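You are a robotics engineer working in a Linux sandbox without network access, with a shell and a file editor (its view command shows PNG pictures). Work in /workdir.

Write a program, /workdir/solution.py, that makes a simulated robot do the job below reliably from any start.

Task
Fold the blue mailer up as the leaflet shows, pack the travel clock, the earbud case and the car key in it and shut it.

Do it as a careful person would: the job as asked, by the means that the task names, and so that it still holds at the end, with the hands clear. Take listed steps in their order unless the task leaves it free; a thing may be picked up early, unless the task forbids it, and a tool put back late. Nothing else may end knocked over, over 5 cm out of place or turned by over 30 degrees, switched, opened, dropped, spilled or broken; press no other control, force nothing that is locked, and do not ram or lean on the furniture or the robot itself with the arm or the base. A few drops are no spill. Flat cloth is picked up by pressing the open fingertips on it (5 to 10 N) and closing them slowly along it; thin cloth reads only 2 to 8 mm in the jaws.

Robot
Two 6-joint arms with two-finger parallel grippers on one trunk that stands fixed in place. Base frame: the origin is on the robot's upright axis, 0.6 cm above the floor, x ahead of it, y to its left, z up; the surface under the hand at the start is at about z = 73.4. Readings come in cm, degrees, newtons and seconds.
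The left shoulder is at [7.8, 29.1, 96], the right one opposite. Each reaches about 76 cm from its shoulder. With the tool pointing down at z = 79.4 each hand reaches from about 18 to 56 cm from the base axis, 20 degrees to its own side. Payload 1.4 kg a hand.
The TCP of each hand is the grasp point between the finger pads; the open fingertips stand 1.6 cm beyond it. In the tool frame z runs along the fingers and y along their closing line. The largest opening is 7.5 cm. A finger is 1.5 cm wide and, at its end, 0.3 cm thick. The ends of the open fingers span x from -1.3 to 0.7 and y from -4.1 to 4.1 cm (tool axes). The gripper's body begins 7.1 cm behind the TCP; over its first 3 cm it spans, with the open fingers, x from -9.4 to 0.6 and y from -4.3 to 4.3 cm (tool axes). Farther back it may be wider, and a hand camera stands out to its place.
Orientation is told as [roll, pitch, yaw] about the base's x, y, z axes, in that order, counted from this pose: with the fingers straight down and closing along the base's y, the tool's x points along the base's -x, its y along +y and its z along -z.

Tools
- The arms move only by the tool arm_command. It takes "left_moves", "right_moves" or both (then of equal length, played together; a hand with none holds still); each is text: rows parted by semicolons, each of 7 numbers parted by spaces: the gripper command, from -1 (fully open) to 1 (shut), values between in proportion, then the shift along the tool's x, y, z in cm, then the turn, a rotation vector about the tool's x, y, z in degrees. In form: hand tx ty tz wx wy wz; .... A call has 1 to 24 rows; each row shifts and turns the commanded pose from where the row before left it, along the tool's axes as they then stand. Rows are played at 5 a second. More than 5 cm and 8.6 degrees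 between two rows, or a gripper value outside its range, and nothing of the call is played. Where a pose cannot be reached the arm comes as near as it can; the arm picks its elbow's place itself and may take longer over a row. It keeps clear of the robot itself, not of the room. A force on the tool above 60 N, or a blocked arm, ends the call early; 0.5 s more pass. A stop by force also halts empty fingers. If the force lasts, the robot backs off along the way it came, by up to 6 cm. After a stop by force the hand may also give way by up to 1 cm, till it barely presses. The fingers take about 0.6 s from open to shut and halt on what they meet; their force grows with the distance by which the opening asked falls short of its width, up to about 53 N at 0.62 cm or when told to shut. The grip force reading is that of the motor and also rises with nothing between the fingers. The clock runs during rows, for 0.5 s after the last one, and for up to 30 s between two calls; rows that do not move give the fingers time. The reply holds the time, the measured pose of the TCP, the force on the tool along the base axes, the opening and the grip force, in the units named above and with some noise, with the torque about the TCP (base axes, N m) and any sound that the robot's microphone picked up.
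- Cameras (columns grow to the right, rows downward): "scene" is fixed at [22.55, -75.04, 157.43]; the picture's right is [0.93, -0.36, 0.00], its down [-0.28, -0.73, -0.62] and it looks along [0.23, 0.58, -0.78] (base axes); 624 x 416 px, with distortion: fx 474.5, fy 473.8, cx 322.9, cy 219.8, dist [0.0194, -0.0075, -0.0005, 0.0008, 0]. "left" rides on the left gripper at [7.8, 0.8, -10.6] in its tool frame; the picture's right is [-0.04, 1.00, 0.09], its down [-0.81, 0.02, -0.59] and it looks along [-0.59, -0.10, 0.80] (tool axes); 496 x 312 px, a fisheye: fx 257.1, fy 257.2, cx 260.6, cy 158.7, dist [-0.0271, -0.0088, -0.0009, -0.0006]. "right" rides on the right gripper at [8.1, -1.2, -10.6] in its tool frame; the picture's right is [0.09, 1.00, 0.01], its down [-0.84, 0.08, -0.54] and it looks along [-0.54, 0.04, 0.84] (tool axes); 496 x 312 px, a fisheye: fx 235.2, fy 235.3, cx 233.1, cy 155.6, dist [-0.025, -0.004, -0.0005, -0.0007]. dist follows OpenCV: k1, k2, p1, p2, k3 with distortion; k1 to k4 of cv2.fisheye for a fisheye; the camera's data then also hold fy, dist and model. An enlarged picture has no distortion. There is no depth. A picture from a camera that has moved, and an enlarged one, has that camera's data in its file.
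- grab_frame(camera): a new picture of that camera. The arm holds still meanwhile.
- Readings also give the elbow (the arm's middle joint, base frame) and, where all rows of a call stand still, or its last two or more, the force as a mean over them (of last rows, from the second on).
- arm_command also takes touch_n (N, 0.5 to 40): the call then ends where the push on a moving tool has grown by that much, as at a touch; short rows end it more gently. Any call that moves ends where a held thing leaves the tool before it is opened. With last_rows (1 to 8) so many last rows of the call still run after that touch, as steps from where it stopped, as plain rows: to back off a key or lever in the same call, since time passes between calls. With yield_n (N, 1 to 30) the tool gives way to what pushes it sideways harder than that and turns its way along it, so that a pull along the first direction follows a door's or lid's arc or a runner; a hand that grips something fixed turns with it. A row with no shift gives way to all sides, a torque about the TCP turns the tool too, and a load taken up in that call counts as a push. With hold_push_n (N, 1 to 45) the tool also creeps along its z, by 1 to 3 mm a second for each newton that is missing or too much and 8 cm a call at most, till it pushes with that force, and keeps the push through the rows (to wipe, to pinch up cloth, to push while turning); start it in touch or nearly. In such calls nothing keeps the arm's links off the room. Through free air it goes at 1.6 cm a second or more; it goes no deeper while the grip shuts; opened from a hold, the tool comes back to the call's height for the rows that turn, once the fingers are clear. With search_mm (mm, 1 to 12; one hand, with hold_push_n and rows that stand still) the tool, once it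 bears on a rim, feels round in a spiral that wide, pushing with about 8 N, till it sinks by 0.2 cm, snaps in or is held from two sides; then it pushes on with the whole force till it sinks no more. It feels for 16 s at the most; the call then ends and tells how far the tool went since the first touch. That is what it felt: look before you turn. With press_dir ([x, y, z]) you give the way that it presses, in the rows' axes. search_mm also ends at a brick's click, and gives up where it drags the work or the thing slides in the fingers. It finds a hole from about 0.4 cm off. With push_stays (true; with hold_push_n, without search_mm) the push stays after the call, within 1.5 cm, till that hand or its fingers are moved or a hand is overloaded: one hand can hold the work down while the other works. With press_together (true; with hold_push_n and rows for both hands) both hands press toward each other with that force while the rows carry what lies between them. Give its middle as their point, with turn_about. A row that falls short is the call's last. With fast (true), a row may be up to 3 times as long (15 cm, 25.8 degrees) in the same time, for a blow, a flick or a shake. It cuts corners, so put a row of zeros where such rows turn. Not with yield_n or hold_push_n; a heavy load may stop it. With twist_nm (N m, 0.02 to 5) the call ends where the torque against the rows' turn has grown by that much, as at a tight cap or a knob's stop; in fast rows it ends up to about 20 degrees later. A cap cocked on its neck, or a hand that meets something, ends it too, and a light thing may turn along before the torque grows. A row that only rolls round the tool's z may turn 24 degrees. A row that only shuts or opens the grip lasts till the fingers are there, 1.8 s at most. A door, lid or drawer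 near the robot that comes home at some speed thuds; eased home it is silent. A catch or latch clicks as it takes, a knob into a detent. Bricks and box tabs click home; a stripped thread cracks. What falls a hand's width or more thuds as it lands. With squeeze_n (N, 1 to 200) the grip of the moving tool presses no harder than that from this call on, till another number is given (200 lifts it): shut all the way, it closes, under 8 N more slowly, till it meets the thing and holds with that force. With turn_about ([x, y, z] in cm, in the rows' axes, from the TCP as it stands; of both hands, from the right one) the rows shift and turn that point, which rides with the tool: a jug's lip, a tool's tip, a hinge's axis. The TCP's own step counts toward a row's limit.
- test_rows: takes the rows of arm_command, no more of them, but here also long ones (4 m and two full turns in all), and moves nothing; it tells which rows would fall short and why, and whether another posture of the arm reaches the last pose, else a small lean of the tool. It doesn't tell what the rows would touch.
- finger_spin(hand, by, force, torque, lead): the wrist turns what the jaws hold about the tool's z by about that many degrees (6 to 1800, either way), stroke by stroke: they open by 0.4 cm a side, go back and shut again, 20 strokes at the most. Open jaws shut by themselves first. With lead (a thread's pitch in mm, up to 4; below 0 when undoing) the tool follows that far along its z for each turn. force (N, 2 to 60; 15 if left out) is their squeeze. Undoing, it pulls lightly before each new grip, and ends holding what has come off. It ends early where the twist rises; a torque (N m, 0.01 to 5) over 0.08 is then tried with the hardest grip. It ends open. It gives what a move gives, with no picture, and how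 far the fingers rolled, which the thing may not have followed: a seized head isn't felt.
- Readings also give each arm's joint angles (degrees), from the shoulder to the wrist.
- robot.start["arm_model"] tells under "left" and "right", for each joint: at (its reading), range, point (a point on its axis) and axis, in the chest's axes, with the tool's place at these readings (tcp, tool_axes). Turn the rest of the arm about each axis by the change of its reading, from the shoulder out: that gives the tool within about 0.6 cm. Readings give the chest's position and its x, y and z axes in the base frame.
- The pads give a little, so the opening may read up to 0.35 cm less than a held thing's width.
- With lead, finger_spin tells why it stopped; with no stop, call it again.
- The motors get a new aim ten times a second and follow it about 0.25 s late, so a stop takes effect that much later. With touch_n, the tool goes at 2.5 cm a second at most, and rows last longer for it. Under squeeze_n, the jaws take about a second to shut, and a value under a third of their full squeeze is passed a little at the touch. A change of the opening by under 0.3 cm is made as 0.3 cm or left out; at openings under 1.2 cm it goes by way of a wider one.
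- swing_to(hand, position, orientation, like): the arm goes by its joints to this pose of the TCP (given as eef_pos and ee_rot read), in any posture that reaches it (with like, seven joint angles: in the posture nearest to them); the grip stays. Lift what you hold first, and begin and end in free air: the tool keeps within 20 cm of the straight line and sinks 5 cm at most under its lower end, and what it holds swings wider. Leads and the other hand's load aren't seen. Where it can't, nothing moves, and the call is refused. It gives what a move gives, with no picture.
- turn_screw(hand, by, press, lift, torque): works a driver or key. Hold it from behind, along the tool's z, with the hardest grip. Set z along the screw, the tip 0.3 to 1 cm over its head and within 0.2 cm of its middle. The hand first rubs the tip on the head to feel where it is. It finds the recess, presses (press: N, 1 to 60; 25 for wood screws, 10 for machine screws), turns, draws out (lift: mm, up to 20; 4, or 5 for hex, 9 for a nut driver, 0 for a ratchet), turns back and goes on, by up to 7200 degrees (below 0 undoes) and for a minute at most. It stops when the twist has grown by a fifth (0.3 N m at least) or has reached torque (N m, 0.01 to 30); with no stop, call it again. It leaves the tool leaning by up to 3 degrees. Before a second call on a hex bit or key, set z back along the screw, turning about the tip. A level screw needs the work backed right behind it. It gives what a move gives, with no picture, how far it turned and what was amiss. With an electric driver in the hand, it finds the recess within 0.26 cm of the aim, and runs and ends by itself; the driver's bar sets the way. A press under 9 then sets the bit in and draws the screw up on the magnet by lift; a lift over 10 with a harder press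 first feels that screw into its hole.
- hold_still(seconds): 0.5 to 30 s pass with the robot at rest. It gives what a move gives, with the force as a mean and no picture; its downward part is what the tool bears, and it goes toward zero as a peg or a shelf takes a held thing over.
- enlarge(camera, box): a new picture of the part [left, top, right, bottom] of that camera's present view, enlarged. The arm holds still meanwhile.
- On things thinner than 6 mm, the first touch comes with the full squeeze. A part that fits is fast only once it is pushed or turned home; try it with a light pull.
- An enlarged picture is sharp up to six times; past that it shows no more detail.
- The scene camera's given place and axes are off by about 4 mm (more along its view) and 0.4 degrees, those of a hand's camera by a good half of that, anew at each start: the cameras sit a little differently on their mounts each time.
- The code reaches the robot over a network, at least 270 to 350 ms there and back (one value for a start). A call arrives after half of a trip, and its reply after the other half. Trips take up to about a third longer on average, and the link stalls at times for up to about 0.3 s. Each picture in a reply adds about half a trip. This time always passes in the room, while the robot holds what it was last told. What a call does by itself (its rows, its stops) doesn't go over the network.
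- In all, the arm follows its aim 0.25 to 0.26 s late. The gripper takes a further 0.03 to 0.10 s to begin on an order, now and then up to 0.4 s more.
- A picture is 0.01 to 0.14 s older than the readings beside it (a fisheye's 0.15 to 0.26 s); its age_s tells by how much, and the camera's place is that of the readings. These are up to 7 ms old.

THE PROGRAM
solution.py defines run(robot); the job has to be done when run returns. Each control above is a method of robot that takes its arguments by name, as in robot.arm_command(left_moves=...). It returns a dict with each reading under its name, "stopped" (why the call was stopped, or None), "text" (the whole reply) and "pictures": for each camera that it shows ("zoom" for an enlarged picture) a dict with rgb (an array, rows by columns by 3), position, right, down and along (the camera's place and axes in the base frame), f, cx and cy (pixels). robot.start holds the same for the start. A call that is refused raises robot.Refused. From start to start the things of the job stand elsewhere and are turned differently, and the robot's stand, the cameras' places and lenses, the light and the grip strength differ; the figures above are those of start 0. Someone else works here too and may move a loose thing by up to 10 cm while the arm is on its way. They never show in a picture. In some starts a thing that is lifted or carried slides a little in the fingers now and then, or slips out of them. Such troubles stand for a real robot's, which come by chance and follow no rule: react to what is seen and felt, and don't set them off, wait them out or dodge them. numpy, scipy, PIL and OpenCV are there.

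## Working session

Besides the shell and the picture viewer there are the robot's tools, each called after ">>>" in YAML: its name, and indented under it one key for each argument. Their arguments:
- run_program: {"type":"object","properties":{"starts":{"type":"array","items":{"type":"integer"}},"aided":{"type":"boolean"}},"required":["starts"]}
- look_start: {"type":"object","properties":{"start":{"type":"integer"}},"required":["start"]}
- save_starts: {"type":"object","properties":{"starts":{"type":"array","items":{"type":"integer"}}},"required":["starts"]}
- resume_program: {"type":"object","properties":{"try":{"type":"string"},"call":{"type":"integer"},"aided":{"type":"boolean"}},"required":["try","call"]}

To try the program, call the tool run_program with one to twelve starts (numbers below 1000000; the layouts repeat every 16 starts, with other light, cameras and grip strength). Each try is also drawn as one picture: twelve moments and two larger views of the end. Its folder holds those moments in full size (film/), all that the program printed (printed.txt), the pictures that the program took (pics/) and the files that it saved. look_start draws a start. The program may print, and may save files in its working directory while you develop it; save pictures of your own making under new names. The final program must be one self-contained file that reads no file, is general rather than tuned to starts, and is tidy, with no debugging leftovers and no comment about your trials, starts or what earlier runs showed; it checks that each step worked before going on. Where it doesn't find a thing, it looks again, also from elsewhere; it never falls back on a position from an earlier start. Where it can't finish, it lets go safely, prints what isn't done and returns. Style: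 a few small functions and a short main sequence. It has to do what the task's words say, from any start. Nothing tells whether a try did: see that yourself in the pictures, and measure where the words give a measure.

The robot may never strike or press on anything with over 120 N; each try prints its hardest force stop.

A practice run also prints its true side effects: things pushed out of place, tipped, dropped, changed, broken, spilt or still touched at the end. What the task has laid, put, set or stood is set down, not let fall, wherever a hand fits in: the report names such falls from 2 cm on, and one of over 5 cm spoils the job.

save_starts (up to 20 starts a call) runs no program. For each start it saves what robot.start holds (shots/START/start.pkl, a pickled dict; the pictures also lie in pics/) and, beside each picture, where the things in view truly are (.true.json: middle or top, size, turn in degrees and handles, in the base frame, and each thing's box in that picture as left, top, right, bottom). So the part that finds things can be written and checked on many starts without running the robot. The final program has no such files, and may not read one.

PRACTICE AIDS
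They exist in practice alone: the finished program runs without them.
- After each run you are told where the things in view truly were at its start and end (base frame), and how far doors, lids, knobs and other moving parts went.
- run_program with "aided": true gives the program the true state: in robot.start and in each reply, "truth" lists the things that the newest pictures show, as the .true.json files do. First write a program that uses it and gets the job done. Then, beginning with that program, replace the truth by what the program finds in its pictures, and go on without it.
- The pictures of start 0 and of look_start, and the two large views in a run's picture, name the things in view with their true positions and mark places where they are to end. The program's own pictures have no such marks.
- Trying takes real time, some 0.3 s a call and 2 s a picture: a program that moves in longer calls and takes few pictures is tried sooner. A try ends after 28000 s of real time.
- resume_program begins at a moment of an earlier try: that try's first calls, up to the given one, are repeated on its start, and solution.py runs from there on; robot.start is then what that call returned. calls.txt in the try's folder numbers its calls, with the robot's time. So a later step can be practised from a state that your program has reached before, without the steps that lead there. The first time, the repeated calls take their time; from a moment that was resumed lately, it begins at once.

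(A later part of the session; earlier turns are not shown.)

```bash
cd /workdir && sed -n 620,1130p solution.py
```

```text
        far = np.linalg.norm(middle - T[:3, 3])
        lens = np.array([[0, far, self.HALF], [far, 0, self.HALF], [0, 0, 1 / self.SCALE]]) * self.SCALE @ inv(T)[:3]
        rgb = laid_on(picture, T @ pose([0, 0, far]), [self.HALF] * 2, self.SCALE)
        blue, hidden = blueness(rgb), np.uint8((rgb.max(2) < 12) | (picture.camera == 'scene'))
        for hand, k in picture.hands.items():
            for (x, y, z), radius in zip(apply(lens, balls(hand, k.pose, k.gap)), RADII):
                if z > radius + 2:
                    size = int((1.3 * radius / z + .04) * far * self.SCALE)
                    cv2.circle(hidden, (int(x / z), int(y / z)), size, 1, -1)
        hidden = (hidden > 0) & (blue < .14) & ~like_table(rgb)
        logs = np.log(rgb + 15)
        edges = ((cv2.Sobel(logs, -1, 0, 1) - 1j * cv2.Sobel(logs, -1, 1, 0)) ** 2).mean(2)
        near = np.ones((5, 5))
        on_card = cv2.dilate(np.uint8(blue > .15), near) * cv2.erode(cv2.medianBlur(np.uint8(~hidden), 7), near)
        edges *= on_card / (np.abs(edges) + .12)
        edges = cv2.GaussianBlur(np.dstack([edges.real, edges.imag]), (0, 0), 1) @ np.complex64([1, 1j])
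        return lens, np.clip((blue - .13) / .12, -1, 1) * ~hidden, edges

    def drawn(self, state):
        """A state's panel frames and rim points, the eyes in those frames, and each picture's rims and silhouette."""
        frames = pose([*state[:2], self.level], [0, 0, state[2]]) @ folded(state[3:])
        points = carried(frames[OWNER], np.vstack(RINGS))
        eyes = (self.eyes - frames[:, None, :3, 3]) @ frames[:, :3, :3]
        faces = points + .15 * np.sign(eyes[OWNER, :, 2].T)[..., None] * frames[OWNER, :3, 2]
        seen = faces @ self.lenses[:, :, :3].swapaxes(1, 2) + self.lenses[:, None, :, 3]
        pixels, cards = seen[..., :2] / np.maximum(seen[..., 2:], 3), np.zeros(self.blue.shape, np.uint8)
        for card, corners in zip(cards, np.int32(pixels * 16)):
            for a, b in zip(RING_ENDS, RING_ENDS[1:]):
                cv2.fillConvexPoly(card, corners[a:b], 1, shift=4)
        return frames, points, eyes, pixels, cards

    def share(self, state):
        """The share of the blue in and round its silhouettes that a state accounts for."""
        near = np.array([cv2.dilate(card, np.ones((10 * self.SCALE,) * 2)) for card in self.drawn(state)[-1]])
        return self.score(state, False) * self.SCALE ** 2 / ((self.blue.clip(0) * near).sum() + 1000)

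    def score(self, state, sharp=True):
        """How well a state explains the pictures: the blue in its silhouettes and, if sharp, the edges on its rims."""
        frames, points, eyes, pixels, cards = self.drawn(state)
        total = sum(cv2.mean(blue, card)[0] * cv2.countNonZero(card)
                    for blue, card in zip(self.blue, cards)) / self.SCALE ** 2
        if not sharp:
            return total
        middles = np.float32(((points + points[FOLLOWER]) / 2 - frames[:, None, :3, 3]) @ frames[:, :3, :3])
        u, v, z = middles.transpose(2, 0, 1)[:, :, None]
        eye_u, eye_v, eye_z = np.float32(eyes).transpose(2, 0, 1)[..., None]
        share = z / (z - eye_z + 1e-6)
        cells = [np.uint8(np.clip(4 * (a + share * (b - a)) + 128, 0, 255)) for a, b in ((u, eye_u), (v, eye_v))]
        pierced = WITHIN[np.arange(len(frames))[:, None, None], cells[0], cells[1]]
        covered = (pierced & (z * np.sign(eye_z) < -.2)).any(0)
        halfway = np.clip((pixels + pixels[:, FOLLOWER]) / 2 + .5, 0, 2 * self.HALF * self.SCALE)
        columns, rows = np.int32(halfway).transpose(2, 0, 1)
        strokes = (pixels[:, FOLLOWER] - pixels) @ [1, -1j]
        along = (self.edges[np.arange(len(rows))[:, None], rows, columns] * strokes ** 2).real / (np.abs(strokes) + .1)
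        return total + ((along - .2 * np.abs(strokes)) * ~covered).sum() / self.SCALE


def climb(merit, state, ways, sizes):
    """Go uphill from a state, by ever smaller steps along the given ways."""
    best = merit(state)
    for size, way, sign in product(sizes, ways, (1, -1)):
        while (value := merit(trial := np.clip(state + sign * size * way, LEAST, MOST))) > best:
            state, best = trial, value
    return state


def fit_state(evidence, before, expected):
    """The state that best explains the pictures. What they do not show is taken to be as it was, or as expected."""
    def merit(state, sharp=True):
        off = np.minimum(np.abs(state - before), np.abs(state - expected)) / np.r_[1, 1, 4, [12] * len(HINGES)]
        return evidence.score(state, sharp) - 3 * np.log1p(off ** 2).sum()

    def slid(state):
        return climb(lambda s: merit(s, False), state, slides, (4, 2, 2, 1, 1, .5))

    def loose(state):
        locked = [s for s in '+-' if state @ (axis['outer' + s] + axis['top' + s] + axis['inner' + s]) > 255]
        return [h for h in HINGES if 'top' not in h and not (h[-1] in locked and ('ear' in h or 'inner' in h))]

    def tuned(state, *sizes):
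        singles = [10 * axis[h] for h in loose(state)]
        pairs = [10 * (axis[a] - 1.6 * axis[b]) for a, b in CHAINS if b in loose(state)]
        return climb(merit, state, slides + singles + pairs, sizes)
    axis = dict(zip(STATE, np.eye(len(STATE))))
    slides = [axis['x'], axis['y'], 4 * axis['yaw']]
    starts = [expected, before, slid(expected), slid(before)]
    if max(map(evidence.share, starts)) < .75:
        elsewhere = [slid(expected + by @ np.array(slides)) for by in product((-10, 0, 10), repeat=3)]
        starts.append(max(elsewhere, key=evidence.score))
    state = max((tuned(s, .5, .25) for s in starts), key=merit)
    for _ in range(3):
        start = state
        for h in loose(state):
            trials = [state + (angle - state @ axis[h]) * axis[h] for angle in range(*SWINGS[h.rstrip('+-')], 7)]
            trials = [climb(merit, s, [axis[h]], [2.5]) for s in sorted(trials, key=merit)[-2:]]
            state = max([state] + trials, key=merit)
        state = tuned(state, .3, .15)
        if np.abs(state - start).max() < 10:
            break
    return tuned(state, .1, .05)


# ---------------------------------------------------------------- the work cell

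# Places of the left hand's camera, each with the point that it looks at; z is counted from the table.
EYES = {'front': ((23, 31, 30), (40, 5, 4)), 'side': ((38, 39, 25), (40, 11, 0)), 'rear': ((51, 33, 26), (42, 6, 2)),
        'far': ((28, 48, 27), (40, 8, 3)), 'top': ((35, 9, 31), (36, 0, 0))}


class Cell:
    """What is known of the table and the mailer, and the hands' moves in the mailer's frame."""

    def __init__(self, robot):
        self.arms, self.random = Arms(robot), np.random.default_rng(0)
        self.box, self.angles, self.mirrored = None, dict.fromkeys(HINGES, 0.), False
        self.level = 74.  # height of the card on the table; a first guess till it is measured
        self.ahead = 0.  # how much farther out the table's edge makes the arms work
        self.held, self.grasp = dict.fromkeys(HANDS), None
        self.count = Counter()  # how often those steps were done that the cameras cannot vouch for
        self.scene, self.seen, self.table, self.things = None, None, None, {}
        self.mounts = {h: inv(self.arms.read(h)) @ given_pose(robot.start['pictures'][h]) for h in HANDS}

    def hand(self, role):
        return role if role in HANDS else HANDS[(role == 'r') != self.mirrored]

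    def hinge(self, name):
        return name.translate(str.maketrans('+-', '-+')) if self.mirrored else name

    def angle(self, name):
        return self.angles[self.hinge(name)]

    def expect(self, angles):
        self.angles.update({self.hinge(name): angle for name, angle in angles.items()})

    def station(self, x, y, yaw):
        T = pose([x + self.ahead, y, self.level], [0, 0, yaw])
        return MIRROR_Y @ T @ MIRROR_X if self.mirrored else T

    def card(self):
        """Points all over the mailer."""
        return np.vstack([apply(self.box @ fold(name, self.angles), FILL[name]) for name in PANELS])

    def placed(self, role, k, box=None):
        """A key in the base frame. Keys for 'l' and 'r' come in the mailer's frame, unlike 'left' and 'right'."""
        if role in HANDS:
            return k
        M = (self.box if box is None else box) @ (MIRROR_X if self.mirrored else np.eye(4))
        return Key(M @ k.pose @ (MIRROR_Y if self.mirrored else np.eye(4)), k.gap, M[:3, :3] @ k.push)

    def go(self, role, *keys, **options):
        return self.arms.move({self.hand(role): [self.placed(role, k) for k in keys]}, **options)

    def follow(self, role, *keys):
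        """Go through keys against a changing load: what the soft joints fall short by is added to the next command."""
        hand, most = self.hand(role), np.repeat([2.5, 8], 3)
        for k in keys:
            self.go(role, k, step=1)
            short = change(self.arms.pose(hand), self.placed(role, k).pose)
            self.arms.trim[hand] = np.clip(self.arms.trim[hand] + .8 * short, -most, most)

    def ease(self, role, *keys, box=None):
        """How well a hand gets to all these keys; below zero it does not."""
        hand, worst = self.hand(role), 9
        for k in keys:
            T = self.placed(role, k, box).pose
            worst = min(worst, margin(hand, T, self.arms.error[hand][:6]) / 4 - 1)
            worst = min(worst, room_to_chest(balls(hand, T, k.gap)) - 1.5) if worst > 0 else worst
        return worst

    def free_way(self, hand, k):
        """The stops on a way to a key through free air: the straight way if it is clear, else a detour."""
        other, start = HANDS[hand == 'left'], self.arms.pose(hand)
        neighbour = balls(other, self.arms.pose(other), self.arms.gap(other))
        card = cKDTree([[0, 0, 0]] if self.box is None else self.card())

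        def room(T):
            B = balls(hand, T, max(k.gap, self.arms.gap(hand)))
            return min(room_to_chest(B), room_between(B, neighbour), (card.query(B)[0] - RADII).min(),
                       (B[:, 2] - RADII).min() - self.level - 1.5, 66 + self.ahead - (B[:, 0] + RADII).max(),
                       margin(hand, T, self.arms.error[hand][:6]) / 3 + 2)

        def lack(stops):
            worst = 0
            for T in (T for A, B in zip([start] + stops, stops) for T in between(hand, A, B, 3, 12)):
                wanted = min(2.5, *(free + .2 * distance(T, end) @ [1, .2] for end, free in ends)) - .4
                if (worst := max(worst, wanted - room(T))) >= least:
                    break
            return worst
        ends, way, least = [(T, room(T)) for T in (start, k.pose)], None, 2
        straight = between(hand, start, k.pose, 3, 12)
        for scatter in np.arange(150) ** .6:
            via = changed(straight[self.random.integers(len(straight))],
                          scatter * self.random.normal([0, 0, .3, 0, 0, 0], [.6] * 3 + [1] * 3))
            stops = [via, k.pose] if scatter else [k.pose]
            if least > 0 and (short := lack(stops)) < least:
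                way, least = stops, short
        if way is None:
            raise Stuck('no free way for the %s hand' % hand)
        return way

    def travel(self, role, k, make_way=True):
        """Go to a key through free air. The other hand first steps aside if it is in the way."""
        hand, k = self.hand(role), self.placed(role, k)
        other = HANDS[hand == 'left']
        room = room_between(balls(hand, k.pose, k.gap), balls(other, self.arms.pose(other), 7.5))
        if room < 4 and make_way and not self.held[other]:
            self.stand_by(other, 'far')
        self.go(hand, *[Key(T, k.gap) for T in self.free_way(hand, k)], step=4.5, wait=1)
        self.arms.sync(hand)

    def let_go(self, role):
        """Open the jaws a little and draw the tool back along itself. A thing that they carry is lowered first."""
        hand = self.hand(role)
        if self.held[hand] in self.things and self.arms.gap(hand) > 1:
            here = Key(self.arms.pose(hand))
            self.go(hand, shifted(here, 0, 0, self.level + .6 - apply(here.pose, TIP)[2]), step=1, touch_n=8)
        here = Key(self.arms.pose(hand), min(7.5, self.arms.gap(hand) + (2.5 if self.arms.gap(hand) > .1 else 0)))
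        self.held[hand] = None
        back = max((by for by in (2, 4, 6, 7.5) if self.ease(hand, drawn_back(here, by)) > -1), default=0)
        self.go(hand, here, here, here, drawn_back(here, back), squeeze_n=200)

    def gaze(self, hand, eye, target):
        """The key at which a hand's camera stands at the eye and sees the target past its fingertips."""
        camera = looking(*np.multiply([eye, target], [1, SIDE[hand], 1]) + [self.ahead, 0, self.level])
        return Key(camera @ pose(turn=[0, -17, 0]) @ pose(turn=[0, 0, 90]) @ inv(self.mounts[hand]), 7.5)

    def stand_by(self, role, eye='front'):
        hand = self.hand(role)
        if self.held[hand]:
            self.let_go(hand)
        self.travel(hand, self.gaze(hand, *EYES[eye]), eye == 'top')

    def check_grip(self, role, what, least=.1, most=.5):
        if not least < self.arms.gap(self.hand(role)) < most:
            raise Stuck('the %s is not in the jaws' % what)
        self.held[self.hand(role)] = what

    def overview(self):
        """The scene camera's picture, enlarged round the mailer."""
        pixels = self.scene.pixels(np.vstack([self.card() + [x, y, 0] for x, y in product((-4, 4), repeat=2)]))
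        size = self.scene.data['rgb'].shape[1::-1]
        return Picture(self.arms, 'scene', np.clip([pixels.min(0), pixels.max(0)], 0, size).ravel().tolist())

    def views(self, hands, eyes):
        """Pictures from those of the named places that the hands get to."""
        pictures = []
        for hand, eye in product(hands, eyes):
            with suppress(Stuck):
                self.stand_by(hand, eye)
                pictures.append(Picture(self.arms, hand))
        return pictures

    def look(self):
        """Bring the mailer's pose and angles in line with what the free hands' cameras and the scene camera see."""
        free = sorted((h for h in HANDS if not self.held[h]), key=lambda h: -self.arms.pose(h)[2, 3])
        for eyes, enough in ((('rear', 'side', 'front')[len(free) - 1:], .65), (('rear', 'far', 'front'), .5)):
            pictures = self.views(free, eyes) + [self.overview()]
            if max(self.angles.values()) < 10 and (blank := find_blank(pictures, self.level)) is not None:
                self.seen = state_of(blank, self.angles)
            evidence = Evidence(pictures, apply(self.box, [0, 3, 5]), self.level)
            expected = state_of(self.box, self.angles)
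            self.seen[2] += 360 * round((expected[2] - self.seen[2]) / 360)
            state = fit_state(evidence, self.seen, expected)
            self.box = pose([*state[:2], self.level], [0, 0, state[2]])
            if evidence.share(state) > enough:
                self.seen, self.angles = state, dict(zip(HINGES, state[3:]))
                return
        raise Stuck('the mailer cannot be made out')


def calibration_views(c, hand, count=18):
    """Pictures of the flat blank from poses like those that the folding will use."""
    here, keys, outline = Picture(c.arms, hand), [], apply(c.box, OUTLINE[::5])
    height, width = here.data['rgb'].shape[:2]
    for attempt in range(6000):
        x, y, z, lean_x, lean_y, head = c.random.uniform([28, -10, 8, -45, -10, 60], [50, 28, 22, 10, 60, 230])
        k = key([x, y * SIDE[hand], z + c.level], (lean_x, lean_y * SIDE[hand]), head * SIDE[hand], 7.5)
        pixels = here.pixels(outline, k.pose @ c.mounts[hand]) / [width, height]
        in_view = (np.abs(pixels - [.5, .25]) < [.42, .25]).all(1).mean()
        if len(keys) < count and in_view > .55 - attempt / 8000 and c.ease(hand, k) > 1.5:
            keys.append(k)
    pictures = [here]
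    while keys:
        keys.sort(key=lambda k: -distance(k.pose, c.arms.pose(hand)) @ [2, 1])
        c.travel(hand, keys.pop())
        pictures.append(Picture(c.arms, hand))
    c.stand_by(hand)
    return pictures


def calibrate(c):
    """Find the blank, and measure on it where the hands and the cameras truly are."""
    for _ in range(3):
        pictures = c.views(HANDS, ['rear']) + c.views(HANDS, ['side', 'far', 'front'])
        c.scene = Picture(c.arms, 'scene')
        c.box = find_blank(pictures + [c.scene], c.level)
        if c.box is None:
            continue
        pictures += [c.overview()] + calibration_views(c, 'left') + calibration_views(c, 'right') + [c.scene]
        for reaches in ((40, 30, 20, 12, 8, 5, 3, 3), (10, 5, 3, 3)):
            c.box, agreeing = fit_errors(c.arms, pictures, c.box, reaches)
        c.level, c.seen = c.box[2, 3], state_of(c.box, c.angles)
        if agreeing > .75:
            return
    raise Stuck('the flat mailer could not be made out')


# ---------------------------------------------------------------- the table and the things on it

Thing = namedtuple('Thing', 'name place yaw')  # yaw: the way that its length lies
SIZES = {'earbud case': (4.4, 6.2), 'car key': (3.6, 6.6), 'travel clock': (5.2, 5.2)}  # width and length, roughly
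SURVEY_EYES = [EYES['top']] + [((x, y, 29), (x + 14, y, 0)) for y, x in product((12, 29, 46), (36, 27, 18))]


def turn_between(a, b):
    period = 90 if a.name == 'travel clock' else 180
    return (b.yaw - a.yaw + period / 2) % period - period / 2


def tidied(mask, closing, opening):
    for operation, size in ((cv2.MORPH_CLOSE, closing), (cv2.MORPH_OPEN, opening)):
        mask = cv2.morphologyEx(np.uint8(mask), operation, cv2.getStructuringElement(cv2.MORPH_ELLIPSE, (size, size)))
    return mask


def colour_masks(rgb):
    """(name, mask) for what may be the red clock with its white dial, the black key or the pink case."""
    (light, hue), red = against_table(rgb), redness(rgb)
    redder, cooler = hue[..., 0] - hue[..., 1] - light / 3, hue[..., 2] - hue[..., 0]
    grey = (cooler > .12) & (red < 1.22) & (blueness(rgb) < .13)
    for mask in ((redder > .33) | grey & (light > 0), (redder > .25) | (light > .3)):
        yield 'travel clock', tidied(mask, 7, 7)
    for mask in (grey & (light < -.22), grey & (light < -.1), (redder < .3) & (light < -.5)):
        yield 'car key', tidied(mask, 7, 15)
    for least, pink in (*product((-.3, -.6), (.06, .04, .09)), (.12, .015)):
        yield 'earbud case', tidied((hue[..., 1] < -pink) & (light > least) & (red > 1.1), 3, 13)


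def coloured_like(name, colours, square):
    """Whether a patch can be the named thing. The clock shows its dial or, lying face down, a deep red square."""
    pale, red = np.quantile(redness(colours), [.3, .85])
    clock = red > 1.45 * pale or red > 1.8 and square
    return blueness(colours).mean() < .13 and clock == (name == 'travel clock')


def things_in(picture, level, middle, half, scale=8):
    """The things that a picture shows near a place, told by their colour and size."""
    rgb, eye = laid_on(picture, pose([*middle, level + 1.1]), half, scale), picture.pose[:3, 3] - [0, 0, level]
    unseen, found = cv2.dilate(np.uint8(rgb.max(2) == 0), np.ones((9, 9))) > 0, []
    for name, mask in colour_masks(rgb):
        for outline in cv2.findContours(mask, cv2.RETR_EXTERNAL, cv2.CHAIN_APPROX_NONE)[0]:
            centre, sides, yaw = cv2.minAreaRect(np.float32(outline[:, 0, ::-1] / scale + middle - half))
            off, slant = np.sort(sides) - SIZES[name], (centre - eye[:2]) / eye[2]
            sized = off.min() > -1.1 and off.max() < 1.2 + np.linalg.norm(slant) < 2.7
            solid = cv2.contourArea(outline) > .75 * np.prod(sides) * scale ** 2
            new = all(np.linalg.norm(t.place - centre) > 2.5 for t in found)
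            if sized and solid and new and picture.shows([*centre, level]):
                within = cv2.drawContours(0 * mask, [outline], 0, 1, -1) > 0
                if not unseen[within].any() and coloured_like(name, rgb[within], np.ptp(sides) < .6):
                    rise = .5 * (name == 'earbud case')  # only its top is light enough to count
                    found.append(Thing(name, centre - rise * slant, yaw + 90 * (sides[1] > sides[0])))
    return found


def table_in(pictures, level):
    """The corners of the table's top."""
    middle, half = np.array([45, 0]), np.array([35, 70])
    maps = [laid_on(p, pose([*middle, level - .15]), half, 1) for p in pictures]
    mask = tidied(sum(map(like_table, maps)) >= 2, 1, 5)
    parts = [part for part in cv2.findContours(mask, cv2.RETR_EXTERNAL, cv2.CHAIN_APPROX_SIMPLE)[0]
             if cv2.contourArea(part) > 400]
    if not parts:
        raise Stuck('the table cannot be made out')
    return cv2.convexHull(np.float32(np.vstack(parts)[:, 0, ::-1] + middle - half))[:, 0]


def on_table(c, places):
    """How far places, given as complex numbers, lie within the table's edges."""
    return -outside(c.table, np.stack([np.real(places), np.imag(places)], -1))


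def agreed(c, pictures, names):
    """Note those of the named things that at least two pictures show at one place; return the names of the others."""
    def apart(a, b):
        return abs(turn_between(a, b)) / 20 + np.linalg.norm(a.place - b.place)
    found = [t for p in pictures for t in things_in(p, c.level, (42, 0), (30, 66))]
    found, missing = [t for t in found if on_table(c, t.place @ [1, 1j]) > 0], []
    for name in names:
        groups = [[b for b in found if b.name == name and np.linalg.norm(a.place - b.place) < 1.5]
                  for a in found if a.name == name]
        group = max(groups, key=len, default=[])
        if len(group) < 2:
            missing.append(name)
        else:
            c.things[name] = min(group, key=lambda a: sum(apart(a, b) for b in group))
    return missing


def survey(c, names=tuple(SIZES)):
    """Look over the whole table for the named things, from other places again if one is not found."""
    pictures = []
    for spread in (0, 5, 8):
        for hand, (eye, target) in product(HANDS, SURVEY_EYES):
            by = c.random.normal(0, spread, 3) * [1, 1, .3]
            k = c.gaze(hand, eye + by, target + by * [2, 2, 0])
            if c.ease(hand, k) > -4:
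                with suppress(Stuck):
                    c.travel(hand, k)
                    pictures.append(Picture(c.arms, hand))
        pictures.append(Picture(c.arms, 'scene'))
        if c.table is None:
            c.table = table_in(pictures, c.level)
            c.ahead = np.clip(10 - on_table(c, 40), 0, 6)
        if not (names := agreed(c, pictures, names)):
            return
    raise Stuck('the %s cannot be found' % names[0])


def look_closely(c, name, hand, leeway):
    """Find a thing anew in the picture of a hand that is near it. Returns whether it is there to be seen."""
    place = c.things[name].place
    found = [t for t in things_in(Picture(c.arms, hand), c.level, place, (16, 16)) if t.name == name]
    c.things[name] = min(found, key=lambda t: np.linalg.norm(t.place - place), default=c.things[name])
    if np.linalg.norm(c.things[name].place - place) > leeway:
        raise Stuck('the %s has moved' % name)
    return bool(found)


# ---------------------------------------------------------------- laying the blank ready

# Stations (x, y, yaw) to which the mailer is slid, as both arms reach it best there.
LAID, SIDEWAYS, HALF_TURNED, FACING = (39, -1, 1), (38.5, -1, 7), (43, -1, -45), (39.5, 0, -90)
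# Inner corners of the outline in which a fingertip can push: u, v and the range of the ways that it can push.
NOOKS = [(15.5, 6.3, 180, 270), (15.5, -6.3, 90, 180), (11.2, 12.6, 140, 260),
         (8.8, 23.6, 180, 255), (0, -11.7, 45, 90)]


def pushes():
    """Pushes on the flat blank, in complex numbers: the nook, and the blank's turn and shift along the push."""
    middle, gyration, rows = 6.3j, 15.5, []
    for (u, v, first, last), share, side, length in product(NOOKS, np.linspace(0, 1, 7), (1, -1), (2, 4, 7, 11, 16)):
        nook, way = complex(side * u, v), cs(first + share * (last - first)) @ [side, 1j]
        centre = middle + 1j * way * gyration ** 2 / ((np.conj(nook - middle) * way).imag + 1e-6)
        sense = np.sign((np.conj(nook - centre) * way).imag)
        turns = np.exp(1j * np.linspace(0, length, 6) / abs(nook - centre) * sense)
        rows.append((nook, turns, centre * (1 - turns)))
    return map(np.array, zip(*rows))


def flat(T):
    """A level pose as a turn and a shift in complex numbers."""
    return complex(*T[:2, 0]), complex(*T[:2, 3])


def at_station(c, station, far=2.5, angle=7):
    return (distance(c.box, c.station(*station)) < [far, angle]).all()


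def best_pushes(c):
    """(nook, the fingertip's track, the blank's pose after it) for the pushes that lead soonest to the station."""
    nooks, turns, shifts = pushes()
    (turn, shift), (goal_turn, goal_shift), rim = flat(c.box), flat(c.station(*LAID)), OUTLINE[::12, :2] @ [1, 1j]
    limit = max(62.5 + c.ahead, (turn * rim + shift).real.max())

    def outcome(turn, shift):
        tips, turn, shift = shift + turn * (turns * nooks[:, None] + shifts), turn * turns, shift + turn * shifts
        trouble = np.maximum(0, (turn[..., None] * rim + shift[..., None]).real.max((1, 2)) - limit) * 2
        out_of_reach = (np.hypot(tips.real - 6, np.abs(tips.imag) - 30) > 60) | (tips.real < 24)
        trouble += 99 * (out_of_reach | (on_table(c, tips) < 3)).any(1)
        trouble += 9 * np.maximum(0, 6 - on_table(c, shift + 6.3j * turn)[:, -1])
        off = np.abs(shift - goal_shift + 6.3j * (turn - goal_turn))[:, -1], 16 * np.angle(turn[:, -1] / goal_turn)
        return turn[:, -1], shift[:, -1], tips, trouble, np.hypot(*off)
    next_turns, next_shifts, tips, trouble, miss = outcome(turn, shift)
    after = [np.add(*outcome(t, s)[3:]).min() if bad < 99 else 0 for t, s, bad in zip(next_turns, next_shifts, trouble)]
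    cost = trouble + .5 * miss + np.minimum(miss, np.add(after, 1)) + c.random.normal(0, .3, len(miss))
    for i in np.argsort(cost)[:60]:
        yield nooks[i], tips[i], pose([next_shifts[i].real, next_shifts[i].imag, c.level],
                                      [0, 0, np.angle(next_turns[i], deg=True)])


def shove(c):
    """Push the flat blank toward its station with a fingertip that slides on the table."""
    for nook, tips, box in best_pushes(c):
        entry, *track = [np.array([p.real, p.imag])
                         for p in (tips[0] + 2.2 * flat(c.box)[0] * clearest_way(nook), *tips)]
        ways = unit(np.gradient(track, axis=0))
        path = [(entry, 5, (0, 0, 0)), (entry, 1, (0, 0, 0)), (entry, -.15, (0, 0, -3))]
        path += [(p, -.15, (*3 * w, -3)) for p, w in zip(track, ways)]
        options = []
        for hand, lean, head in product(HANDS, (0, -12, 15), range(0, 360, 30)):
            keys = [key([*p, c.level + z], lean * unit([6, 30 * SIDE[hand]] - entry), head, push=push)
                    for p, z, push in path]
            if (ease := c.ease(hand, *keys[::2])) > 0 and (dig := abs(digging(hand, keys[5].pose, ways[2]))) < .8:
                options.append((min(3, ease) - abs(lean) / 25 - 6 * max(.3, dig) + c.random.normal(0, .3), hand, keys))
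        if options:
            _, hand, keys = max(options, key=lambda option: option[0])
            c.stand_by(HANDS[hand == 'left'], 'far')
            c.travel(hand, keys[0])
            c.go(hand, *keys[1:3], step=1.5, wait=2)
            c.go(hand, *keys[3:], step=1.2, wait=1)
            c.box, c.angles = box, dict.fromkeys(HINGES, 0.)
            return c.let_go(hand)
    raise Stuck('no hand gets at the blank')


def clearest_way(nook):
    """The way from a nook that leads farthest from the card."""
    ways = np.exp(1j * np.radians(np.arange(0, 360, 10)))
    points = np.c_[(nook + 2.2 * ways).real, (nook + 2.2 * ways).imag]
    return ways[np.min([outside(p.corners, points) for p in PANELS.values()], 0).argmax()]
```

```bash
cd /workdir && sed -n 1130,1480p solution.py
```

```text
# ---------------------------------------------------------------- ways to handle the card

def pin(c, role, point, lean, force, what='card'):
    """Hold the card down with a fingertip."""
    if c.held[c.hand(role)]:
        c.let_go(role)
    c.travel(role, key([*point, 7], lean, 180))
    c.go(role, *[key([*point, z], lean, 180) for z in (2, 1, .5)],
         *[key([*point, .15], lean, 180, push=(0, 0, -f)) for f in np.linspace(0, force, 4)], wait=1)
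    c.held[c.hand(role)] = what


def unpin(c, role, point, lean, height=8):
    c.go(role, *[key([*point, z], lean, 180) for z in (0, .2, .8, height)])
    c.held[c.hand(role)] = None


def prise(c, role, hinge, out, length, head, push, lift=5):
    """Bend a flat panel up: a fingertip presses on its cut edge and takes it along by friction."""
    way = cs(out)

    def at(far, z, along=0, up=0):
        return key([*(hinge + far * way), z], 7 * way, head, 4, np.sign(cs(head - 90) @ way), [*along * way, up])
    c.travel(role, at(length + .5, 6))
    c.go(role, at(length + .5, 1), wait=1)
    c.go(role, *[at(length + .5, -.15, 0, -7)] * 2, *[at(length, -.15, *-f) for f in np.linspace((6, 7), (push, 5), 5)],
         step=.5, wait=1)
    c.go(role, *[at(*(length * cs(a) - [0, .15]), *(lift * min(1, a / 20) * cs(a + 90) - push * cs(a)))
                 for a in 65 * np.linspace(0, 1, 20) ** 2], wait=1)
    c.go(role, at(*(length + 2.5) * cs(45)), at(length + 2, 9))


def grip(hinge, out, head, slant, angle, far=3, gap=0, rise=None):
    """The jaws round a panel that stands up by this angle, that far from its hinge; rise is the tool's own angle."""
    way, tilt = cs(out), 90 - (angle if rise is None else rise)
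    T = pose(np.add(hinge, far * np.r_[cs(angle)[0] * way, cs(angle)[1]]), [-tilt * way[1], tilt * way[0], 0])
    return on(T, key([0, 0, 0], slant * cs(head), head, gap))


def pinch(c, role, name, handle, angle, least_rise=33):
    """Take a raised panel between the jaws."""
    rise = max(least_rise, angle)
    c.travel(role, grip(*handle, angle + 6, 9.5, 3.5, rise + 6))
    closing = (0, 7.5, 3.5), (1, 5, 2.7), (3, 3, 1.7), (3, 3, 0)
    c.go(role, *[grip(*handle, angle + up, far, gap, rise) for up, far, gap in closing],
         step=1.3, wait=3, squeeze_n=200)
    c.check_grip(role, name)


def carry(c, role, k, station):
    """Slide the mailer to a station, or as far toward it as the hand can go."""
    by = change(c.box, c.station(*station))
    boxes = [changed(c.box, s * by) for s in np.linspace(0, 1, 9)]
    while len(boxes) > 1 and c.ease(role, k, box=boxes[-1]) < -.5:
        boxes.pop()
    c.go(c.hand(role), *[c.placed(role, shifted(k, 0, 0, .25), box) for box in boxes], step=2, turn=5, wait=1)
    c.box = boxes[-1]
    c.check_grip(role, c.held[c.hand(role)])


# ---------------------------------------------------------------- the front and the back wall

# A handle: a point on the panel's hinge, the way that the panel lies from it, the tool's heading and its slant.
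FRONT_HANDLE, FRONT_HOLD = ((-2, -5.9, 0), -90, 180, 12), ((-4.8, -5.9, 0), -90, 180, 35)
BASE_PIN = (-2, -3.5), (-8, -42)  # the point and the tool's lean


def flap_handle(back):
    return (-1, *([5.9, 0] + 17.77 * cs(back))), 90, 180, 6


def prise_front(c):
    pin(c, 'l', (-3, -.3), (-5, 30), 32)
    prise(c, 'r', np.array([-3, -5.9]), -90, 6.29, 180, 15)
    unpin(c, 'l', (-3, -.3), (-5, 30))
    c.expect({'front': 28})


def prise_flap(c):
    pin(c, 'r', (-1.5, 18.5), (-6, -33), 32)
    prise(c, 'l', np.array([-1.5, 23.67]), 90, 5.76, 180, 13)
    unpin(c, 'r', (-1.5, 18.5), (-6, -33))
    c.expect({'flap': 28})


def raise_back(c):
    """Pull the back wall up by the lid's flap. The base stays pinned, as the lid's weight would now tip it over."""
    def pulled(back):
        pull = 1.3 * cs(back + 90) + np.interp(back, [30, 90], [5, 2]) * cs(back)
        return grip(*flap_handle(back), 33 + .47 * back)._replace(push=[0, *pull])
    start = max(0, c.angle('back') + .65 * c.angle('lid'))
    pinch(c, 'l', 'flap', flap_handle(start), sum(map(c.angle, ('back', 'lid', 'flap'))))
    if c.held[c.hand('r')] != 'base':
        carry(c, 'l', grip(*flap_handle(start), 33 + .47 * start), SIDEWAYS)
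        c.expect({'flap': 32})
        c.look()
        pin(c, 'r', *BASE_PIN, 16, 'base')
    c.go('l', *map(pulled, np.linspace(start, 130, 23)), step=2, wait=1)
    c.go('l', *[shifted(grip(*flap_handle(b), 50 + .3 * b), 0, 0, .5) for b in np.linspace(120, 62, 8)],
         *[grip(*flap_handle(62), 70, far, gap) for far, gap in ((3, 1.5), (3, 3), (3, 4), (9, 4))])
    c.held[c.hand('l')] = None
    c.expect({'back': 55, 'lid': -2, 'flap': 3})


def crease_back(c):
    """Bend the back wall nearly flat onto the base, so that it springs back to upright."""
    def at(angle, force=0, off=0):
        point = spot('back', [angle], -2, 11.5, -.3) + [0, off, .4 * off]
        return key(point, (-5, np.interp(angle, [55, 135], [62, 12])), 180, push=(0, -.2 * force, -force))
    start = min(75, c.angle('back'))
    c.travel('l', at(start - 15, off=3))
    if c.held[c.hand('r')] != 'base':
        pin(c, 'r', *BASE_PIN, 16, 'base')
    c.go('l', *[at(a) for a in np.linspace(start - 15, 132, 12)])
    c.go('l', *[at(*step) for step in ((143, 6), (150, 16), (157, 22), (164, 27))], step=.3, wait=2)
    c.go('l', *[at(a) for a in np.linspace(145, 65, 12)], at(65, off=8))
    unpin(c, 'r', *BASE_PIN, 1.4)
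    # The tool is set upright before it rises, as a slanting fingertip could hook the card.
    c.go('r', *[key([*BASE_PIN[0], z], (-8, 0), 180) for z in (1.4, 1.4, 1.4, 8)])
    c.expect({'back': 88, 'lid': -12, 'back ear+': -40, 'back ear-': -40})


def raise_front(c):
    """Crease the front wall, and begin to turn the mailer by it toward the robot."""
    pinch(c, 'r', 'front wall', FRONT_HANDLE, c.angle('front'))
    c.go('r', *[shifted(grip(*FRONT_HANDLE, a), 0, 0, .3)
                for a in (*np.linspace(max(33, c.angle('front')), 105, 12), 105, 90, 75, 60)])
    carry(c, 'r', grip(*FRONT_HANDLE, 57), HALF_TURNED)
    c.let_go('r')
    c.expect({'front': 54})


def face_robot(c, station=FACING):
    """Bring the mailer before the robot by its front wall, with the hand and grip that get it farthest."""
    release_front(c)
    angle, by = c.angle('front'), change(c.box, c.station(*station))

    def merit(option):
        role, handle = option
        eases = [c.ease(role, grip(*handle, angle + 6, 9.5), grip(*handle, angle))]
        eases += [c.ease(role, grip(*handle, max(angle, 80)), box=changed(c.box, s * by)) for s in np.linspace(0, 1, 7)]
        return np.minimum.accumulate(np.clip(eases, -.5, 1)).sum()
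    role, handle = max(((role, ((-s * u, -5.9, 0), -90, 90 + 90 * s, slant)) for role, s, (u, slant) in
                        product('lr', (1, -1), ((2, 12), (4, 22), (4.8, 34), (0, 0)))), key=merit)
    pinch(c, role, 'front wall', handle, angle)
    c.go(role, *[grip(*handle, a) for a in np.linspace(angle, max(angle, 80), 5)])
    carry(c, role, grip(*handle, max(angle, 80)), station)
    c.go(role, *[grip(*handle, a) for a in np.linspace(max(angle, 80), max(angle, 62), 4)])
    c.let_go(role)


# ---------------------------------------------------------------- the ears and the side walls

# The tool's lean (u, v) and heading at an ear's angle.
EAR_POSTURES = {
    'back': [(-37, 60, -3, -70), (0, 60, 1, -75), (45, 50, -10, -90), (90, 38, -35, -105), (130, 25, -45, -95)],
    'front': [(0, 15, -28, -160), (45, 30, -20, -130), (90, 30, -15, -135), (120, 30, 0, -165), (150, 35, 3, -170)]}


def release_front(c):
    """End the hold on the front wall. While no side wall keeps it up, it is eased down first."""
    for hand in HANDS:
        if c.held[hand] == 'mailer':
            if max(c.angle('outer+'), c.angle('outer-')) < 80:
                c.go(hand, *[on(about(apply(c.box, [0, -5.9, 0]), a * c.box[:3, 0]), c.grasp)
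                             for a in np.linspace(0, 32, 5)])
                c.expect({'front': 52})
            c.let_go(hand)
            c.look()


def hold_front(c, force=4):
    """The left hand holds the front wall upright, and by it the mailer."""
    hand = c.hand('l')
    if c.held[hand] != 'mailer' or c.arms.gap(hand) < .1:
        release_front(c)
        pinch(c, 'l', 'front wall', FRONT_HOLD, c.angle('front'), 60)
        c.go('l', *[grip(*FRONT_HOLD, a)._replace(push=(0, 0, -4))
                    for a in np.linspace(max(60, c.angle('front')), 90, 5)], wait=1)
        c.expect({'front': 89})
        if not at_station(c, FACING, 1.3, 3):
            carry(c, 'l', grip(*FRONT_HOLD, 90), FACING)
        c.held[hand], c.grasp = 'mailer', c.placed('l', grip(*FRONT_HOLD, 90))
        c.go(hand, c.grasp._replace(push=(0, 0, -min(force, 10))), wait=1)
        c.look()
    c.go(hand, c.grasp._replace(push=(0, 0, -force)))


def fold_ear(c, wall):
    """Sweep an ear round with the fingertips, so far that it springs back to a right angle."""
    name, postures, way = wall + ' ear+', np.array(EAR_POSTURES[wall]), 1 if wall == 'back' else -1

    def at(angle, off=0, away=0):
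        *lean, head = [np.interp(angle, postures[:, 0], column) for column in postures.T[1:]]
        v, u = off * cs(max(angle, 0))
        point = spot(name, [np.clip(c.angle(wall), 80, 88), angle], 13.9, 8.9 * way, -.5)
        return key(point + [u + away, v * way, .6 * away], lean, head)
    hold_front(c)
    start = np.clip(c.angle(name), -50, 70)
    c.travel('r', at(start, 2.5, 6))
    c.go('r', at(start, 2.5), wait=1)
    c.go('r', *[at(a) for a in np.linspace(start, 169 + 3 * way, 17)], wait=2)
    c.go('r', *[at(a) for a in np.linspace(150, 80, 5)], at(80, 0, 8))
    c.expect({name: 89})


def side_handle(outer):
    return np.insert([9.83, 0] + 6.99 * cs(outer), 1, -1.5), 0, -90, 15


def prise_side(c):
    hold_front(c, 20)
    prise(c, 'r', np.array([16.82, -1.5]), 0, 6.14, -90, 12, 3)
    hold_front(c)
    c.expect({'outer+': 4, 'inner+': 14})


def raise_side(c):
    """Crease the side wall by pulling its flap upright."""
    hold_front(c)
    outer, rise = c.angle('outer+'), sum(map(c.angle, ('outer+', 'top+', 'inner+')))
    pinch(c, 'r', 'side flap', side_handle(outer), rise)
    c.go('r', *[grip(*side_handle(o), e) for o, e in np.linspace((outer, max(33, rise)), (85, 85), 9)], wait=1)
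    c.go('r', *[grip(*side_handle(o), 80) for o in (65, 45)],
         *[grip(*side_handle(45), 80, far, 4) for far in (3, 3, 9)])
    c.held[c.hand('r')] = None
    c.expect({'outer+': 34, 'inner+': 27})


def nudge_back(c):
    """Set the back wall upright by a push on the lid's wing."""
    def at(angle, away=0):
        return key(spot('back', [angle], 12.3, 19.3, -.4) + [away, 0, 0], (45, -8), -90)
    hold_front(c)
    start = c.angle('back') + c.angle('lid') / 2 - 13
    c.travel('r', at(start, 5))
    c.go('r', *[at(a) for a in (start, *np.linspace(start, 92, 6), 92, 80)], at(80, 5))
    c.expect({'back': 89})


def roll_side(c):
    """Push the side flap up and over the ears, and gather it between the jaws, low down so that its tabs do not jam."""
    def on_inner(outer, top, inner, far, lean, gap=None, off=0):
        point = spot('inner+', [outer, top, inner], 16.82 + far, -1.5, -.25 - off)
        return key(point, (lean, -28), -90, 10.05 - point[0] if gap is None else gap, 1)

    def on_outer(outer, lean, gap, off=0):
        return key(spot('outer+', [outer], 14.3, -1.5, -.25 - off), (lean, -28), -90, gap, -1)
    outer, inner = c.angle('outer+'), c.angle('top+') + c.angle('inner+')
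    if inner < 65:
        c.travel('r', shifted(on_inner(outer, 0, inner, 3, 55, 0, 2), 3, 0, 3))
        c.go('r', on_inner(outer, 0, inner, 3, 55, 0, 2),
             *[on_inner(outer + (90 - outer) * s, 0, inner, 3 - .8 * s, 55 - 35 * s, 4.5 * s * s)
               for s in np.linspace(0, 1, 7)])
        c.go('r', *[on_inner(90, 78 * s, inner + (57 - inner) * min(1, 2 * s), 2.2 + 2.2 * s, 20 - 26 * s, 4.5)
                    for s in np.linspace(0, 1, 10)])
    else:
        c.travel('r', shifted(on_outer(outer, 58, 7.5, 1), 6, 0, 4))
        c.go('r', on_outer(outer, 58, 7.5, 1), *[on_outer(a, 58, 7) for a in np.linspace(outer, 90, 7)],
             on_outer(90, 30, 5))
    c.go('r', on_inner(90, 78, 57, 4.4, -6))
    c.go('r', *[key([u, -.5, z], (lean, -28), -90, 10.05 - u, 1)
                for u, z, lean in np.linspace((6.1, 1.4, -4), (9, 1.7, 0), 10)], step=.4, wait=1)


def press_tabs(c):
    """Press the tabs home with the palm, the jaws just keeping them over their slots. Returns whether they clicked."""
    def palm(z, gap, force=0):
        return key([9.5, 3, z], (0, -47), -90, gap, push=(0, 0, -force))

    def clicked():
        return c.arms.heard.count('click') > 1
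    hand = c.hand('r')
    c.go('r', *[key([9.5, -.5, 1.7], (0, -28), -90, 1.7)] * 3, palm(3.1, 1.7), step=1)
    for slack in (.11, .07, .17):
        if not clicked():
            c.go('r', palm(2.8, 1.7), palm(2.8, 0), wait=3, squeeze_n=200)
            c.check_grip('r', 'side wall', .4, 1.15)
            gap = min(.87, c.arms.gap(hand)) + slack
            c.go('r', *[palm(2.8, 1.6)] * 3, palm(2.8, gap), wait=4)
            for z, force in ((1.6, 1), (1.3, 5), (1.2, 10), (1.1, 15)):
                if not clicked() and np.linalg.norm(c.arms.reply[hand + '_ft_force']) < 37:
                    c.go('r', palm(z, gap, force), step=.3, wait=1)
            c.go('r', palm(2.8, gap))
    c.go('r', *[palm(3, 3)] * 3, palm(5, 3), key([9.5, -1.5, 9], (0, -28), -90, 3))
    c.held[hand] = None
    return clicked()


def lock_side(c):
    """Roll the side wall over the ears and lock it. Without a click it has to be done a second time."""
    if c.angle('outer-') < 80:
        nudge_back(c)
        c.look()
    hold_front(c, 5)
    c.arms.heard = ''
    roll_side(c)
    c.expect({'outer+': 47, 'top+': 40, 'inner+': 70})
    c.count['tabs', c.mirrored] += 1 + press_tabs(c)
    c.expect({'outer+': 90, 'top+': 80, 'inner+': 100, 'front ear+': 90, 'back ear+': 90})


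# ---------------------------------------------------------------- the three things

PACKING_LEAN = 27  # keeps the gripper's body off the upright lid
SLOTS = {'travel clock': -3.4, 'earbud case': 3.8, 'car key': .4}  # u at which each is set down


def grasps(c, thing, lean):
    """(ease, hand, key) for the ways to take a thing across its width, the easiest first."""
    heads = thing.yaw + np.arange(0, 360, 90 if thing.name == 'travel clock' else 180)
    options = [(hand, key([*thing.place, c.level + .6], lean * cs(head), head, 7.5))
               for hand, head in product(HANDS, heads)]
    return sorted(((c.ease(hand, k, shifted(k, 0, 0, 8), drawn_back(k, 7)), hand, k) for hand, k in options),
                  key=lambda option: -option[0])


def rake(c, thing):
    """Draw a thing toward the nearer shoulder with the fingertips."""
    hand = HANDS[int(thing.place[1] < 0)]
    way = unit([6, 30 * SIDE[hand]] - thing.place)
    keys = [key([*(thing.place + far * way), c.level + z], lean * way, np.degrees(np.arctan2(way[1], way[0])), 2)
            for far, z, lean in ((-6, 5, 50), (-6, .7, 50), (0, .7, 35), (7, .7, 20), (5, 7, 20))]
    c.travel(hand, keys[0])
    c.go(hand, *keys[1:], step=1.5)
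    c.things[thing.name] = thing._replace(place=thing.place + 9 * way)


def pick_up(c, name, choose, height):
    """Lift a thing with the hand and key that choose gives for it. It is looked at anew on the way down."""
    thing = c.things[name]
    hand, k = choose(thing)
    if c.arms.pose(HANDS[hand == 'left'])[2, 3] < c.level + 16:
        c.stand_by(HANDS[hand == 'left'])
    c.travel(hand, drawn_back(k, 7))
    if not look_closely(c, name, hand, 2):
        survey(c, [name])
        if np.linalg.norm(c.things[name].place - thing.place) > 2:
            raise Stuck('the %s has moved' % name)
        c.travel(hand, drawn_back(k, 7))
    k = on(pose([*c.things[name].place, 0], [0, 0, turn_between(thing, c.things[name])]) @ pose([*-thing.place, 0]), k)
    c.go(hand, drawn_back(k, 4))
    if c.go(hand, k, step=1, touch_n=8):
        raise Stuck('a finger met something beside the %s' % name)
    look_closely(c, name, hand, 1.3)
    c.go(hand, opened(k, 0), wait=6, squeeze_n=22)
    check_load(c, hand, name)
    c.go(hand, shifted(opened(k, 0), 0, 0, height), step=2)
    check_load(c, hand, name)
```

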